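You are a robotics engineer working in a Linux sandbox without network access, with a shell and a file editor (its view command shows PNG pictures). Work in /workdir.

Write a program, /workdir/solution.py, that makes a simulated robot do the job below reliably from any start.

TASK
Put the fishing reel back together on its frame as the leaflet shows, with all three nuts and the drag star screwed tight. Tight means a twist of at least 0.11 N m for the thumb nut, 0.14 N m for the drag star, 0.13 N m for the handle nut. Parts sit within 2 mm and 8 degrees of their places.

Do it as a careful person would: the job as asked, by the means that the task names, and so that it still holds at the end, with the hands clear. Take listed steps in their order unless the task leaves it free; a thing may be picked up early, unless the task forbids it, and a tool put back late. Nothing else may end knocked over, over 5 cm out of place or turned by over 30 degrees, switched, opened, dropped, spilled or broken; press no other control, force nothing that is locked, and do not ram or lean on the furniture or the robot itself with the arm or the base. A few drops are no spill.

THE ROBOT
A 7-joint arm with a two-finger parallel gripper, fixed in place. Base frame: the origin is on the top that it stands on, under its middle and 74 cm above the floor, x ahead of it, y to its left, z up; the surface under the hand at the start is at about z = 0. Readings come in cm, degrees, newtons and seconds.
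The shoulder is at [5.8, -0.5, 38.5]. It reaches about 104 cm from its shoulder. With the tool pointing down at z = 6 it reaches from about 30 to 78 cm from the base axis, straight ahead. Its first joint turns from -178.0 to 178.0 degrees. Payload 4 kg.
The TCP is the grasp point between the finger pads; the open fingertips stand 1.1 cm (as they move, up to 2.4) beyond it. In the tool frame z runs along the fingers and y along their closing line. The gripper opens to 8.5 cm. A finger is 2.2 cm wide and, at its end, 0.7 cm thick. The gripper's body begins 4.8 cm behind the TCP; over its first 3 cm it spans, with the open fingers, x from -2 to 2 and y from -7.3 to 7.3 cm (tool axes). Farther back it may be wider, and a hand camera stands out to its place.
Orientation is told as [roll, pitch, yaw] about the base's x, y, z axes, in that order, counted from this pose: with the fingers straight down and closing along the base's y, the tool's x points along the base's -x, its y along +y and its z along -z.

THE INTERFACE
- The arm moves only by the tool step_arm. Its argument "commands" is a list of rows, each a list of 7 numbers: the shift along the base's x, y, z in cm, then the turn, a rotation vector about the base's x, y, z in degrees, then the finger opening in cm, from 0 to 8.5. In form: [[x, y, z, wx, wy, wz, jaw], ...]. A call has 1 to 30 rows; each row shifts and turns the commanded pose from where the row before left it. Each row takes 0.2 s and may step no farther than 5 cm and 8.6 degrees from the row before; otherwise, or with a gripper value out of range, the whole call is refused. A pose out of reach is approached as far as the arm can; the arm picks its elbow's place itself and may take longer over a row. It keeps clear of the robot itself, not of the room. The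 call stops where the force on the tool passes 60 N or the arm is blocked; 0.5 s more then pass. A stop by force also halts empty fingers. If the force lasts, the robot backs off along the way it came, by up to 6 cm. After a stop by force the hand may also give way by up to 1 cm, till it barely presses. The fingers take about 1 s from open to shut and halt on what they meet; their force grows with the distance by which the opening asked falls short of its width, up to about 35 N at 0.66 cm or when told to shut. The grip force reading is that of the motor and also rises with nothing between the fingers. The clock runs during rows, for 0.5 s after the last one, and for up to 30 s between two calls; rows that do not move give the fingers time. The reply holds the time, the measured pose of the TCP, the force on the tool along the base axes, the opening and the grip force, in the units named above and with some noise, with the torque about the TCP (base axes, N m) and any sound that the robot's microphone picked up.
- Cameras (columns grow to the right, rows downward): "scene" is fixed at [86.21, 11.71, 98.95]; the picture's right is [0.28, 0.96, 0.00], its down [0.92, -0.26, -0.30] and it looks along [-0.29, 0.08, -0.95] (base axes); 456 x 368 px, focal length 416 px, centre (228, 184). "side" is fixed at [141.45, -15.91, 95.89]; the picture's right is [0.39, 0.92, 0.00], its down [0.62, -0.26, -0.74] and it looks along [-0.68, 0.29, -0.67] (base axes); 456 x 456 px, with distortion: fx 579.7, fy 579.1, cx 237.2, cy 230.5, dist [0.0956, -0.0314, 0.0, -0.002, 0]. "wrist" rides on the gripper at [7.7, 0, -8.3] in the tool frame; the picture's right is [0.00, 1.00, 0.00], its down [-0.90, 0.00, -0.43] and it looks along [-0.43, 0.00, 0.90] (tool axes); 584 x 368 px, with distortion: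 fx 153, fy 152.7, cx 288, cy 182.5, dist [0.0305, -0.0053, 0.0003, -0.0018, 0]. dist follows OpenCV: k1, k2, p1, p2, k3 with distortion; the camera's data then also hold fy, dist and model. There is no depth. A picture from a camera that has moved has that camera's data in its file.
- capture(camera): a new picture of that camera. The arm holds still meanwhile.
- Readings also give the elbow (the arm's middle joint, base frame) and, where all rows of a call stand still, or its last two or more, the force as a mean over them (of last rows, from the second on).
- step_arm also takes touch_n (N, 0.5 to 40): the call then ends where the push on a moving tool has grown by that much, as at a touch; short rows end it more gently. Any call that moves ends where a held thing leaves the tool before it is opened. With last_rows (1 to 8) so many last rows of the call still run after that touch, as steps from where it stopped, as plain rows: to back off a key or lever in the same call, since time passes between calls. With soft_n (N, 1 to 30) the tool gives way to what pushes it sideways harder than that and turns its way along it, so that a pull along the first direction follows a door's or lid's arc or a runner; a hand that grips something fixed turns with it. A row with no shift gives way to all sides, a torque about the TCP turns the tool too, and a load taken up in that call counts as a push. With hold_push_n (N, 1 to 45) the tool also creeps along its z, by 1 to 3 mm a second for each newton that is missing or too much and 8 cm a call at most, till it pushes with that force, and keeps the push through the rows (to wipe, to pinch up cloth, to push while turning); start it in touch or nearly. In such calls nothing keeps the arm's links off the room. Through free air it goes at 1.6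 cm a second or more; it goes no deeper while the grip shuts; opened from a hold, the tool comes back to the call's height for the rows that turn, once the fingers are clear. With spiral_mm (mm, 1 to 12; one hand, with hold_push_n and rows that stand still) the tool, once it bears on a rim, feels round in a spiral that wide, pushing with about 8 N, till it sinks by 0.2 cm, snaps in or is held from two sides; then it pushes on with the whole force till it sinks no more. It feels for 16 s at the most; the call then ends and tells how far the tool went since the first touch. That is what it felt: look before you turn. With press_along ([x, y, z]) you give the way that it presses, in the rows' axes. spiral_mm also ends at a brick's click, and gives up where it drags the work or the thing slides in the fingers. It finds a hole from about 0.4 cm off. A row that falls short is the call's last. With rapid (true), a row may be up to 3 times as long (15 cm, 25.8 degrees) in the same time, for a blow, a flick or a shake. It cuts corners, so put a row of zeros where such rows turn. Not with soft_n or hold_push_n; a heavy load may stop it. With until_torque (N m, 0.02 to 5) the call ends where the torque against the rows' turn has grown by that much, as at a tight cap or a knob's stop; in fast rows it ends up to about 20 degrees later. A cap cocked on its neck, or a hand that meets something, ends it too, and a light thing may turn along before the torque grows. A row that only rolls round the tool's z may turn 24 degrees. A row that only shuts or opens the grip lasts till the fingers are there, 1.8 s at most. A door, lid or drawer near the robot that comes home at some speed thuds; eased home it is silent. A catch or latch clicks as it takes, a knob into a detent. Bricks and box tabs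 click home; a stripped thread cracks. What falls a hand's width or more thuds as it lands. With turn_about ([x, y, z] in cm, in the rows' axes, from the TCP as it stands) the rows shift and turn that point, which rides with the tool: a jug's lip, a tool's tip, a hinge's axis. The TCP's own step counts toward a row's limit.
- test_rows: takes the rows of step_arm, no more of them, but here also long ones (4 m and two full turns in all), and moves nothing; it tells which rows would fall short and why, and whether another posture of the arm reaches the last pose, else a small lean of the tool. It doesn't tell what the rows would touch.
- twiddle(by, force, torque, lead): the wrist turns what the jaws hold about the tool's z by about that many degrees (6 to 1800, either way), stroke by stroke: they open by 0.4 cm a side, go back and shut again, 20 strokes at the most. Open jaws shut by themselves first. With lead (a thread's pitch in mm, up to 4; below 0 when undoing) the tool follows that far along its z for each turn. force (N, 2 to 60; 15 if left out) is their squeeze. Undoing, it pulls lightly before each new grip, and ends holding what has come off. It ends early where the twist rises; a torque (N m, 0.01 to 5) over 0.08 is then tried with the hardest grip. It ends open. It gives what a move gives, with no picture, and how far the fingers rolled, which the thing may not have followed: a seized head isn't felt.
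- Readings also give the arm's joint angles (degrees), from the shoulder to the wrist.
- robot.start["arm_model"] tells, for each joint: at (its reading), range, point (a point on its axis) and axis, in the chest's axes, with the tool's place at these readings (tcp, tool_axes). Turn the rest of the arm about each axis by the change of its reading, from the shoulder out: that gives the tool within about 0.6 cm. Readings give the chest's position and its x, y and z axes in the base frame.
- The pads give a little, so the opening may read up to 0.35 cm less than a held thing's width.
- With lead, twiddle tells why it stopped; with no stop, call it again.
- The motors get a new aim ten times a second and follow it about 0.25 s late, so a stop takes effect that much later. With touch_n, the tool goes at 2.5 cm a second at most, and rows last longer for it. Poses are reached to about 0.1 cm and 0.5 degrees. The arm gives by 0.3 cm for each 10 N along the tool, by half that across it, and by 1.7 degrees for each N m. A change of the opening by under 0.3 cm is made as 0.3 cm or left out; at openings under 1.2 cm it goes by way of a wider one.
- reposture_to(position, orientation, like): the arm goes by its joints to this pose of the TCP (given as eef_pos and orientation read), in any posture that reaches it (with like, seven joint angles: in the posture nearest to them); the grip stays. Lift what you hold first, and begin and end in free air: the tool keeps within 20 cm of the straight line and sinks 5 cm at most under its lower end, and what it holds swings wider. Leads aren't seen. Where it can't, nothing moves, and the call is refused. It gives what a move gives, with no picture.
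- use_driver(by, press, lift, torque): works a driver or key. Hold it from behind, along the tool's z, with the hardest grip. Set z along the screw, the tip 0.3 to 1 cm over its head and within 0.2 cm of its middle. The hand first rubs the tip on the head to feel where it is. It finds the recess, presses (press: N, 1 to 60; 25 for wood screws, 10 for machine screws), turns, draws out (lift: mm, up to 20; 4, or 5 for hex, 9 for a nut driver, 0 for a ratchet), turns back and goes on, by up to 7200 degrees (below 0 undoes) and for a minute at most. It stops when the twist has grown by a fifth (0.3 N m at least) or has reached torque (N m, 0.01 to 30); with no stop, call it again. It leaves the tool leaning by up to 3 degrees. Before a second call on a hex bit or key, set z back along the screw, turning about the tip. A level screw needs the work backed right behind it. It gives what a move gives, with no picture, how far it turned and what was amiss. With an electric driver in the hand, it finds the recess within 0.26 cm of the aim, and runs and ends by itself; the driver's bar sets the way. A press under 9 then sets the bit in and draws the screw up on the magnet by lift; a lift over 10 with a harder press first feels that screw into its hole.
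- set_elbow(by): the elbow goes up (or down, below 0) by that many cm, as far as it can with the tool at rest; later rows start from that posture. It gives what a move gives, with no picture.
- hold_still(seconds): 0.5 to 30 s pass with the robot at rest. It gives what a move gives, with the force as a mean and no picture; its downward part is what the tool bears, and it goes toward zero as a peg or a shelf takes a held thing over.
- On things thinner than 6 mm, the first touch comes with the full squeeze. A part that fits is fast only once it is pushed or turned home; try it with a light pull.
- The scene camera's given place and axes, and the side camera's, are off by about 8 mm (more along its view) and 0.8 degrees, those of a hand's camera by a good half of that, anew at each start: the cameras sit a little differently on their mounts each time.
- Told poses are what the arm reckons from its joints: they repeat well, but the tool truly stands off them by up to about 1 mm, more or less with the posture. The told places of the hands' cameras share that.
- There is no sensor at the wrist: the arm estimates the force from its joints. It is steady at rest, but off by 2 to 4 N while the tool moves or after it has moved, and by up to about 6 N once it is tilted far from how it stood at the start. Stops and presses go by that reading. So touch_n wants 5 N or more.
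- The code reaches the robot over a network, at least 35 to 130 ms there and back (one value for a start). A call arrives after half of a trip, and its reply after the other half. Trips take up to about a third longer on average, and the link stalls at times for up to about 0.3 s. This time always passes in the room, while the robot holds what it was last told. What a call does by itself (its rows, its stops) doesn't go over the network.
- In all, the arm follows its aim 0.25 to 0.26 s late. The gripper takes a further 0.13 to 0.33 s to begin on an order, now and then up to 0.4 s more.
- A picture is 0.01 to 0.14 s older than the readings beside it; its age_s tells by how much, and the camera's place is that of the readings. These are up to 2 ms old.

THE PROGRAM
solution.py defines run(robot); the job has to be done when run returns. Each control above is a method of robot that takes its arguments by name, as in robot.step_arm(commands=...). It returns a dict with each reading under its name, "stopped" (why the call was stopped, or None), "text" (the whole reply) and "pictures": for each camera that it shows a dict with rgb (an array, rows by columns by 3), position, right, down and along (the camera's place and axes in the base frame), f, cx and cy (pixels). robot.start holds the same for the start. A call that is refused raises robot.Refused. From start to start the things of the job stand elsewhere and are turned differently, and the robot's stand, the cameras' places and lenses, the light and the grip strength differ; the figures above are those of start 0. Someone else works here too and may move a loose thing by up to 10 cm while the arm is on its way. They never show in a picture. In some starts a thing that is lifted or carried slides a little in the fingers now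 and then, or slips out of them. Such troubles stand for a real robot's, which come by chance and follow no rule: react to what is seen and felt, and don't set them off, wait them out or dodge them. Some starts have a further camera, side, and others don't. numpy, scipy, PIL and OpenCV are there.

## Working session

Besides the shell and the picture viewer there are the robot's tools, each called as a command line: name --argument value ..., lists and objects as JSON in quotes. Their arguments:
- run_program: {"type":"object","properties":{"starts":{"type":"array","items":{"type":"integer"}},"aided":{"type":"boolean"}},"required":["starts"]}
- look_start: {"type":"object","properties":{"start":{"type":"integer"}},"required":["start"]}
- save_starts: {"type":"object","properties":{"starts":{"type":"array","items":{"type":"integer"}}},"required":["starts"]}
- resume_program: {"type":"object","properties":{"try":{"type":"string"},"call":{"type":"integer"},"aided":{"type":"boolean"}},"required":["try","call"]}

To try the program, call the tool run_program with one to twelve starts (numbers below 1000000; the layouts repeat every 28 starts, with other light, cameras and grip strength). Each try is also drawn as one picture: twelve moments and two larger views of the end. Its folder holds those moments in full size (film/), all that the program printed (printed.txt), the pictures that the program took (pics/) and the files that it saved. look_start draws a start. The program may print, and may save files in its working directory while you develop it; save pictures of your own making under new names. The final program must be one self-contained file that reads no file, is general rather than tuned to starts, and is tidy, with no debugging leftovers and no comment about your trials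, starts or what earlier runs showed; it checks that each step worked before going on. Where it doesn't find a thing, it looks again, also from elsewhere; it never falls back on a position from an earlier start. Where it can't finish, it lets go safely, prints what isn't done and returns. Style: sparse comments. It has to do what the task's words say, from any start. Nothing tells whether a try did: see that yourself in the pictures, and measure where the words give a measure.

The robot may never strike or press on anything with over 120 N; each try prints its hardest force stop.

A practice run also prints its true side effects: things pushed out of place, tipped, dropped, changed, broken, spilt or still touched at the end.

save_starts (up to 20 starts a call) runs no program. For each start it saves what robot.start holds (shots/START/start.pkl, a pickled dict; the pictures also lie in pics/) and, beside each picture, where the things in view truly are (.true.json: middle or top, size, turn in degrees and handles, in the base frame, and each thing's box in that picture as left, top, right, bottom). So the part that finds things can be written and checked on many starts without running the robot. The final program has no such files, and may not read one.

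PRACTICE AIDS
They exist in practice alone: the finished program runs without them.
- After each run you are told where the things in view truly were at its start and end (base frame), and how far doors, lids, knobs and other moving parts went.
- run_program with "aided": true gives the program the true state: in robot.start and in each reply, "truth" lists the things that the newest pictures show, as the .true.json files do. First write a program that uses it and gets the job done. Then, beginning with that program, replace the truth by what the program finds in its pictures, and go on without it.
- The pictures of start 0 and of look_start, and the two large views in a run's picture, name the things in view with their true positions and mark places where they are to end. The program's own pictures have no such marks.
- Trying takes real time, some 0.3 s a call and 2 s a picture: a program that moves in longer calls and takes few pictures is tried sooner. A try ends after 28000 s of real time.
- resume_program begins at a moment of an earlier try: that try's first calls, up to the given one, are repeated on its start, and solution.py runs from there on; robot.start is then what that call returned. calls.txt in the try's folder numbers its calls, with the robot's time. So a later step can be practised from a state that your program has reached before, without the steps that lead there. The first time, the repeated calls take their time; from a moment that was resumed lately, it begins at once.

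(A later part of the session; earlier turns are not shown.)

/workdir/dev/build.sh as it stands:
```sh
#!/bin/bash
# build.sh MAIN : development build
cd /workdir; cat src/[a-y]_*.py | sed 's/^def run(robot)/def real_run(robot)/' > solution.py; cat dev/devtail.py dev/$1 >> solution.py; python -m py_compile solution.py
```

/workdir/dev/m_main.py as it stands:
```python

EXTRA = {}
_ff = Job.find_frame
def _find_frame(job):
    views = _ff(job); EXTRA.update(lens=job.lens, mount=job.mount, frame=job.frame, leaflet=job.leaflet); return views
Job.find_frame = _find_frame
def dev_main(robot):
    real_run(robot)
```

run_program --starts '[28,30,32,34,36,38,40,42,44,46]' --aided true

```text
start 28: the program ran to its end; ended at 2542 s after 851 calls; force stops 1, the hardest at 65 N; side effects: none; picture: runs/026_start28/film.png
truly, at the start (base frame, cm): line spool middle [50.5, 41.7, 4.1], turned 149.0 degrees; bridge plate middle [42.1, -0.6, 3.7], turned -93.0 degrees; pinion middle [22.5, 18.6, 0.7], turned 43.0 degrees; main gear middle [36.6, 13.0, 0.5], turned -36.0 degrees; drag washer middle [28.8, 21.4, 1.7], turned 37.0 degrees; drag sleeve middle [51.5, 15.1, 1.4], turned -96.0 degrees; side cover middle [68.2, 30.7, 1.9], turned -14.0 degrees; paddle handle middle [87.2, 33.7, 1.6], turned -126.0 degrees; thumb nut middle [77.4, 40.8, 0.8], turned 116.0 degrees; thumb nut middle [59.0, 33.3, 0.8], turned -134.0 degrees; drag star middle [78.7, 20.9, 0.5], turned -134.0 degrees; handle nut middle [58.0, 14.4, 0.9], turned -89.0 degrees; washer peg middle [28.8, 21.4, 1.1], turned 37.0 degrees; spool block middle [31.0, 37.0, 0.7], turned 0.0 degrees
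truly, at the end (base frame, cm): line spool middle [50.0, 29.0, 6.6], turned 119.0 degrees; bridge plate middle [50.0, 28.7, 12.1], turned 0.0 degrees; pinion middle [50.0, 29.1, 9.6], turned -91.0 degrees; main gear middle [49.9, 26.4, 9.4], turned -19.0 degrees; drag washer middle [50.0, 26.4, 10.0], turned 159.0 degrees; drag sleeve middle [50.0, 26.4, 11.6], turned -21.0 degrees; side cover middle [50.0, 28.7, 10.8], turned 0.0 degrees; paddle handle middle [53.0, 5.0, 1.6], turned -45.0 degrees; thumb nut middle [53.6, 29.6, 12.5], turned -118.0 degrees; thumb nut middle [46.5, 29.6, 12.5], turned 144.0 degrees; drag star middle [50.0, 26.4, 13.4], turned -26.0 degrees; handle nut middle [62.1, 5.0, 0.9], turned -107.0 degrees; washer peg middle [28.8, 21.4, 1.1], turned 37.0 degrees; spool block middle [31.0, 37.0, 0.7], turned 0.0 degrees
done

start 30: the program ran to its end; ended at 2869 s after 1039 calls; force stops 0; side effects: surf bridge on the floor; surf bridge was dropped, not set down; surf spool was dropped, not set down; surf crank was dropped, not set down; picture: runs/026_start30/film.png
truly, at the start (base frame, cm): line spool middle [1.0, 40.6, 4.1], turned 99.0 degrees; bridge plate middle [42.6, 12.6, 3.7], turned 61.0 degrees; pinion middle [38.5, 42.3, 0.7], turned -105.0 degrees; main gear middle [50.5, 47.7, 0.5], turned 0.0 degrees; drag washer middle [10.4, 30.0, 1.7], turned 4.0 degrees; drag sleeve middle [65.1, 48.9, 1.4], turned 68.0 degrees; side cover middle [73.9, 23.3, 1.9], turned -101.0 degrees; paddle handle middle [78.4, 36.5, 1.6], turned 8.0 degrees; thumb nut middle [43.9, 48.1, 0.8], turned -148.0 degrees; thumb nut middle [54.0, 32.4, 0.8], turned -157.0 degrees; drag star middle [88.2, 28.9, 0.5],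 turned -54.0 degrees; handle nut middle [60.2, 44.9, 0.9], turned 13.0 degrees; washer peg middle [10.4, 30.0, 1.1], turned 4.0 degrees; spool block middle [26.0, 42.0, 0.7], turned 0.0 degrees
truly, at the end (base frame, cm): 
done

start 32: the program ran to its end; ended at 2107 s after 748 calls; force stops 0; side effects: surf acorn is still touched; surf bridge was dropped, not set down; surf cover was dropped, not set down; surf spool was dropped, not set down; picture: runs/026_start32/film.png
truly, at the start (base frame, cm): line spool middle [53.8, -23.0, 4.1], turned -133.0 degrees; bridge plate middle [25.4, -19.2, 3.7], turned 6.0 degrees; pinion middle [63.5, -12.1, 0.7], turned 168.0 degrees; main gear middle [36.0, -35.2, 0.5], turned -135.0 degrees; drag washer middle [44.1, -23.9, 1.7], turned 15.0 degrees; drag sleeve middle [45.3, -12.6, 1.4], turned 109.0 degrees; side cover middle [59.8, 13.9, 1.9], turned -130.0 degrees; paddle handle middle [70.0, 26.3, 1.6], turned 98.0 degrees; thumb nut middle [54.8, -11.4, 0.8], turned -152.0 degrees; thumb nut middle [73.7, 17.8, 0.8], turned 121.0 degrees; drag star middle [68.5, -15.4, 0.5], turned 55.0 degrees; handle nut middle [43.8, 6.1, 0.9], turned -79.0 degrees; washer peg middle [44.1, -23.9, 1.1], turned 15.0 degrees; spool block middle [31.1, -8.5, 0.7], turned 45.0 degrees
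truly, at the end (base frame, cm): line spool middle [83.0, -7.2, 2.9], turned -72.0 degrees; bridge plate middle [50.4, -0.9, 12.1], turned 45.0 degrees; pinion middle [50.1, -0.8, 9.6], turned 88.0 degrees; main gear middle [52.0, -2.6, 9.4], turned -106.0 degrees; drag washer middle [52.1, -2.6, 10.1], turned 21.0 degrees; drag sleeve middle [52.0, -2.6, 11.6], turned 77.0 degrees; side cover middle [50.5, -0.9, 10.8], turned 45.0 degrees; paddle handle middle [52.0, -2.6, 15.5], turned 46.0 degrees; thumb nut middle [47.3, -2.8, 12.5], turned -73.0 degrees; thumb nut middle [52.3, 2.2, 12.5], turned -156.0 degrees; drag star middle [52.0, -2.6, 13.5], turned 90.0 degrees; handle nut middle [52.0, -2.6, 15.9], turned -144.0 degrees; spool block middle [31.1, -8.5, 0.7], turned 45.0 degrees; washer peg middle [44.1, -23.9, 1.1], turned 15.0 degrees; leaflet middle [30.4, 22.5, 13.3], turned 42.0 degrees
done

start 34: the program ran to its end; ended at 2151 s after 863 calls; force stops 0; side effects: surf crank was dropped, not set down; surf bridge was dropped, not set down; surf gear was dropped, not set down; picture: runs/026_start34/film.png
truly, at the start (base frame, cm): line spool middle [44.1, -3.1, 4.1], turned 180.0 degrees; bridge plate middle [57.3, -36.4, 3.7], turned -78.0 degrees; pinion middle [80.0, -9.7, 0.7], turned 59.0 degrees; main gear middle [73.3, -21.0, 0.5], turned 140.0 degrees; drag washer middle [76.9, -13.4, 1.7], turned 144.0 degrees; drag sleeve middle [32.5, 16.0, 1.4], turned -18.0 degrees; side cover middle [25.8, 29.4, 1.9], turned -31.0 degrees; paddle handle middle [71.3, 5.9, 1.6], turned -43.0 degrees; thumb nut middle [19.7, 5.3, 0.8], turned -39.0 degrees; thumb nut middle [63.0, -14.2, 0.8], turned -132.0 degrees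; drag star middle [40.3, 18.0, 0.5], turned 52.0 degrees; handle nut middle [44.3, 10.0, 0.9], turned -8.0 degrees
truly, at the end (base frame, cm): 
done

start 36: the program ran to its end; ended at 2073 s after 776 calls; force stops 0; side effects: surf crank was dropped, not set down; surf cover was dropped, not set down; surf gear was dropped, not set down; picture: runs/026_start36/film.png
truly, at the start (base frame, cm): line spool middle [12.5, 53.7, 4.1], turned 79.0 degrees; bridge plate middle [17.7, 24.7, 3.7], turned 101.0 degrees; pinion middle [29.3, 40.1, 0.7], turned 46.0 degrees; main gear middle [31.6, 23.8, 0.5], turned -155.0 degrees; drag washer middle [12.1, 36.8, 1.7], turned 30.0 degrees; drag sleeve middle [85.2, 24.7, 1.4], turned -59.0 degrees; side cover middle [58.0, 39.2, 1.9], turned 134.0 degrees; paddle handle middle [50.6, 15.8, 1.6], turned 49.0 degrees; thumb nut middle [52.8, 24.0, 0.8], turned -12.0 degrees; thumb nut middle [56.5, 29.8, 0.8], turned 0.0 degrees; drag star middle [81.1, 51.5, 0.5], turned -37.0 degrees; handle nut middle [63.7, 22.0, 0.9], turned 126.0 degrees; spool block middle [21.0, 42.0, 0.7], turned 0.0 degrees; washer peg middle [12.1, 36.8, 1.1], turned 30.0 degrees; leaflet middle [51.5, 63.6, 13.3], turned 7.0 degrees
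truly, at the end (base frame, cm): line spool middle [39.9, 34.0, 6.6], turned 4.0 degrees; bridge plate middle [40.0, 33.6, 12.1], turned 1.0 degrees; pinion middle [40.0, 34.0, 9.6], turned -103.0 degrees; main gear middle [40.1, 31.3, 9.4], turned -139.0 degrees; drag washer middle [40.0, 31.3, 10.1], turned 129.0 degrees; drag sleeve middle [40.0, 31.3, 11.6], turned -82.0 degrees; side cover middle [77.0, 50.0, 1.9], turned 179.0 degrees; paddle handle middle [46.0, 4.1, 1.6], turned 45.0 degrees; thumb nut middle [29.1, 10.0, 0.9], turned 75.0 degrees; thumb nut middle [36.5, 34.6, 12.5], turned 38.0 degrees; drag star middle [81.1, 51.5, 0.5], turned -37.0 degrees; handle nut middle [61.1, 13.0, 0.9], turned 66.0 degrees
done

start 38: the program ran to its end; ended at 1797 s after 795 calls; force stops 0; side effects: none; picture: runs/026_start38/film.png
truly, at the start (base frame, cm): line spool middle [61.5, -9.0, 4.1], turned -152.0 degrees; bridge plate middle [16.8, -22.3, 3.7], turned -128.0 degrees; pinion middle [44.7, -20.2, 0.7], turned -19.0 degrees; main gear middle [52.3, -13.5, 0.5], turned 49.0 degrees; drag washer middle [40.1, -30.3, 1.7], turned 68.0 degrees; drag sleeve middle [39.1, -2.5, 1.4], turned 1.0 degrees; side cover middle [61.5, 9.4, 1.9], turned -49.0 degrees; paddle handle middle [67.6, 20.9, 1.6], turned 84.0 degrees; thumb nut middle [58.2, 24.4, 0.8], turned 32.0 degrees; thumb nut middle [74.8, 33.3, 0.8], turned 124.0 degrees; drag star middle [77.6, 0.3, 0.5], turned -61.0 degrees; handle nut middle [41.5, -12.0, 0.9], turned 91.0 degrees; leaflet middle [34.6, 24.8, 13.3], turned 53.0 degrees
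truly, at the end (base frame, cm): line spool middle [50.2, -0.7, 6.6], turned -106.0 degrees; bridge plate middle [50.5, -1.1, 12.1], turned 45.0 degrees; pinion middle [50.2, -0.8, 9.6], turned 103.0 degrees; main gear middle [52.1, -2.8, 9.4], turned -151.0 degrees; drag washer middle [52.1, -2.6, 10.1], turned 159.0 degrees; drag sleeve middle [41.8, -11.1, 1.0], turned 146.0 degrees; side cover middle [56.3, -21.8, 1.9], turned -90.0 degrees; paddle handle middle [74.2, 11.3, 1.6], turned 75.0 degrees; thumb nut middle [56.3, 26.2, 0.8], turned -115.0 degrees; thumb nut middle [53.2, 20.2, 0.8], turned 128.0 degrees; drag star middle [68.3, -0.8, 0.5], turned -60.0 degrees; handle nut middle [47.1, -36.7, 0.9], turned -135.0 degrees; washer peg middle [40.1, -30.3, 1.1], turned 68.0 degrees; spool block middle [31.1, -8.5, 0.7], turned 45.0 degrees
done

start 40: the program ran to its end; ended at 3491 s after 1296 calls; force stops 0; side effects: none; picture: runs/026_start40/film.png
truly, at the start (base frame, cm): line spool middle [50.0, 37.9, 4.1], turned -82.0 degrees; bridge plate middle [19.5, 52.7, 3.7], turned -90.0 degrees; pinion middle [34.4, 37.3, 0.7], turned -146.0 degrees; main gear middle [48.8, 18.4, 0.5], turned 157.0 degrees; drag washer middle [16.1, 34.6, 1.7], turned 15.0 degrees; drag sleeve middle [72.8, 11.7, 1.4], turned -71.0 degrees; side cover middle [47.4, 8.4, 1.9], turned 61.0 degrees; paddle handle middle [78.0, 38.5, 1.6], turned -128.0 degrees; thumb nut middle [86.6, 15.6, 0.8], turned -136.0 degrees; thumb nut middle [62.6, 23.8, 0.8], turned -8.0 degrees; drag star middle [60.0, 31.2, 0.5], turned 175.0 degrees; handle nut middle [32.0, 24.0, 0.9], turned -78.0 degrees
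truly, at the end (base frame, cm): line spool middle [45.0, 29.0, 6.6], turned -112.0 degrees; bridge plate middle [44.9, 28.6, 12.1], turned -1.0 degrees; pinion middle [44.9, 29.0, 9.6], turned 67.0 degrees; main gear middle [44.9, 26.3, 9.4], turned -93.0 degrees; drag washer middle [44.8, 26.3, 10.1], turned -87.0 degrees; drag sleeve middle [44.8, 26.3, 11.6], turned -96.0 degrees; side cover middle [45.0, 28.6, 10.8], turned -1.0 degrees; paddle handle middle [44.8, 26.3, 15.5], turned -179.0 degrees; thumb nut middle [60.1, 14.7, 0.9], turned 83.0 degrees; thumb nut middle [41.5, 29.6, 12.5], turned 81.0 degrees; drag star middle [44.9, 26.3, 13.5], turned -165.0 degrees; handle nut middle [44.9, 26.3, 15.9], turned 117.0 degrees; spool block middle [26.0, 37.0, 0.7], turned 0.0 degrees; washer peg middle [16.1, 34.6, 1.1], turned 15.0 degrees; leaflet middle [49.3, 61.5, 13.3], turned -6.0 degrees
done

start 42: the program ran to its end; ended at 2336 s after 771 calls; force stops 2, the hardest at 65 N; side effects: none; picture: runs/026_start42/film.png
truly, at the start (base frame, cm): line spool middle [38.3, 30.0, 4.1], turned -60.0 degrees; bridge plate middle [39.8, 17.9, 3.7], turned -135.0 degrees; pinion middle [43.3, 42.3, 0.7], turned 156.0 degrees; main gear middle [27.9, 12.8, 0.5], turned -149.0 degrees; drag washer middle [22.6, 36.0, 1.7], turned 22.0 degrees; drag sleeve middle [48.2, 48.0, 1.4], turned 94.0 degrees; side cover middle [68.3, 20.0, 1.9], turned -4.0 degrees; paddle handle middle [71.5, 43.8, 1.6], turned 23.0 degrees; thumb nut middle [37.8, 37.3, 0.8], turned 53.0 degrees; thumb nut middle [52.0, 41.6, 0.8], turned 51.0 degrees; drag star middle [82.8, 16.8, 0.5], turned -130.0 degrees; handle nut middle [79.2, 24.4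, 0.9], turned -62.0 degrees; spool block middle [31.0, 42.0, 0.7], turned 0.0 degrees; washer peg middle [22.6, 36.0, 1.1], turned 22.0 degrees
truly, at the end (base frame, cm): line spool middle [50.0, 34.0, 6.6], turned -90.0 degrees; bridge plate middle [49.9, 33.6, 12.1], turned -1.0 degrees; pinion middle [49.9, 34.0, 9.6], turned -172.0 degrees; main gear middle [49.9, 31.3, 9.4], turned 108.0 degrees; drag washer middle [49.9, 31.4, 10.0], turned -122.0 degrees; drag sleeve middle [49.9, 31.4, 11.6], turned -158.0 degrees; side cover middle [49.9, 33.6, 10.8], turned -1.0 degrees; paddle handle middle [56.0, 16.0, 1.6], turned -151.0 degrees; thumb nut middle [46.1, 35.0, 12.8], turned -16.0 degrees; thumb nut middle [53.5, 34.6, 12.5], turned 4.0 degrees; drag star middle [49.8, 31.4, 13.4], turned -107.0 degrees; handle nut middle [59.0, 10.1, 0.9], turned 0.0 degrees; spool block middle [31.0, 42.0, 0.7], turned 0.0 degrees; washer peg middle [22.6, 36.0, 1.1], turned 22.0 degrees
done

start 44: the program ran to its end; ended at 3411 s after 1187 calls; force stops 0; side effects: none; picture: runs/026_start44/film.png
truly, at the start (base frame, cm): line spool middle [44.9, 45.4, 4.1], turned -79.0 degrees; bridge plate middle [39.9, 9.4, 3.7], turned 141.0 degrees; pinion middle [20.6, 43.1, 0.7], turned -134.0 degrees; main gear middle [50.1, 21.0, 0.5], turned -94.0 degrees; drag washer middle [19.7, 31.7, 1.7], turned -36.0 degrees; drag sleeve middle [57.3, 22.2, 1.4], turned 104.0 degrees; side cover middle [57.6, 47.2, 1.9], turned 2.0 degrees; paddle handle middle [82.1, 21.8, 1.6], turned 155.0 degrees; thumb nut middle [38.8, 38.4, 0.8], turned -143.0 degrees; thumb nut middle [77.7, 39.4, 0.8], turned 72.0 degrees; drag star middle [69.4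, 23.1, 0.5], turned -158.0 degrees; handle nut middle [67.9, 57.0, 0.9], turned 22.0 degrees; spool block middle [31.0, 42.0, 0.7], turned 0.0 degrees; washer peg middle [19.7, 31.7, 1.1], turned -36.0 degrees
truly, at the end (base frame, cm): 
done

start 46: the program ran to its end; ended at 3016 s after 1206 calls; force stops 0; side effects: none; picture: runs/026_start46/film.png
truly, at the start (base frame, cm): line spool middle [33.6, 16.5, 4.1], turned 96.0 degrees; bridge plate middle [16.3, 40.7, 3.7], turned -159.0 degrees; pinion middle [53.5, 9.0, 0.7], turned 127.0 degrees; main gear middle [39.8, 29.4, 0.5], turned 69.0 degrees; drag washer middle [27.7, 26.9, 1.7], turned 8.0 degrees; drag sleeve middle [57.4, 21.6, 1.4], turned -125.0 degrees; side cover middle [68.3, 17.8, 1.9], turned 128.0 degrees; paddle handle middle [67.6, 45.6, 1.6], turned -163.0 degrees; thumb nut middle [80.1, 23.9, 0.8], turned 6.0 degrees; thumb nut middle [47.7, 21.8, 0.8], turned -142.0 degrees; drag star middle [83.6, 35.0, 0.5], turned 44.0 degrees; handle nut middle [56.1, 41.1, 0.9], turned 104.0 degrees
truly, at the end (base frame, cm): 
done
```

```bash
cd /workdir; dev/build.sh m_main.py; python dev/t_drops.py 026 x; grep -c SHOVE runs/026*/log.txt; grep -l Traceback runs/026*/log.txt
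```

```text
main gear 9 / 10
44 h19 r 3 at(  0, -3) z 3.6 t  0 a 0 F ?TTT?sTs F:the arm was stopped  L3.6] t0
drag washer 8 / 10
34 h21 r 6 at(-19,-17) z 1.3 t 90 a19 T ?????? F: was not found L1.3] t90
46 h21 r 2 at(  5,-15) z 1.3 t 90 a15 T ?T?TTT?? F: was not found L1.3] t90
drag sleeve 9 / 10
38 h20 r 5 at( -8, 10) z 1.0 t105 a 9 T ?sTsTsTs F:no clear way for the L1.0] t105
side cover 9 / 10
44 h21 r 8 at(  3, 12) z 1.9 t176 a 6 F ?TTT?T?? F:the grip missed  L1.9] t180
thumb nut 16 / 19
36 h21 r 4 at(-13,-19) z 0.9 t 90 a26 T ?TTTT?sT F:the arm fell short o L0.9] t90
40 h16 r23 at( 31,  5) z 0.9 t 90 a10 T ?TsTTT?T F:the grip missed  L0.9] t90
46 h19 r 4 at(-25, -1) z 0.9 t 90 a21 F ?TTTT??T F:the grip missed 
drag star 7 / 9
28 h11 r20 at(  8,-18) z 0.5 t180 a 2 T ?T F: did not screw tight L13.4] t180
42 unseen ?T F: did not screw tight L13.4] t180
paddle handle 10 / 10

handle nut 9 / 10
30 unseen ?s?sTsTs F:the arm fell short o
line spool 2 / 2

bridge plate 4 / 5
30 unseen ?????? F: was not found
pinion 5 / 6
30 h 8 r18 at( -3, 10) z 0.7 t 90 a 8 F ?s?T?T?T F:there is no way to t L0.8] t90
runs/026_start28/log.txt:0
runs/026_start30/log.txt:8
runs/026_start32/log.txt:0
runs/026_start34/log.txt:2
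runs/026_start36/log.txt:0
runs/026_start38/log.txt:1
runs/026_start40/log.txt:4
runs/026_start42/log.txt:1
runs/026_start44/log.txt:6
runs/026_start46/log.txt:1
```

```bash
cd /workdir; ls; ls src dev; wc -l src/*.py solution.py; ls runs | tail -30
```

```text
__pycache__
dev
pics
runs
shots
solution.py
src
start0
dev:
__pycache__
ba1.py
build.sh
devtail.py
ed.py
exp_asm.py
frames.pkl
g1.py
g2.py
layouts.pkl
leaf.py
leans.pkl
load.py
m19.npy
m_crank.py
m_data.py
m_drop.py
m_ease.py
m_main.py
m_settle.py
m_strip.py
m_torque.py
mkresume.py
p1.py
p2.py
p3.py
p4.py
p5.py
p6.py
reproj.pkl
show.sh
slides.pkl
src_v1
src_v2
src_v3
src_v4
src_v5
stat1.py
t_any.py
t_any2.py
t_back.py
t_bias.py
t_chain.py
t_crop.py
t_dims.py
t_drops.py
t_egg.py
t_fallen.py
t_hand.py
t_hyaw.py
t_lean0.py
t_lean1.py
t_lp.py
t_lying.py
t_nut.py
t_odd.py
t_peak.py
t_plan.py
t_plate.py
t_plate2.py
t_reproj.py
t_res.py
t_search.py
t_shaft.py
t_shove.py
t_show.py
t_slide.py
t_slide2.py
t_slips.py
t_tr.py
t_truth.py
t_yaw.py
t_yaw2.py
v.py
vis.py
xlib.py
yaw2.pkl

src:
a_base.py
b_parts.py
c_arm.py
d_view.py
e_fit.py
f_search.py
g_bench.py
h_job.py
   132 src/a_base.py
   212 src/b_parts.py
   264 src/c_arm.py
   118 src/d_view.py
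   162 src/e_fit.py
   284 src/f_search.py
   226 src/g_bench.py
   405 src/h_job.py
  1851 solution.py
  3654 total
019_start101
019_start102
019_start103
019_start104
019_start105
019_start106
019_start107
019_start108
019_start109
019_start110
019_start111
020_start110
021_start110
022_start110
023_start110
024_start100
024_start106
024_start107
024_start108
025_start110
026_start28
026_start30
026_start32
026_start34
026_start36
026_start38
026_start40
026_start42
026_start44
026_start46
```

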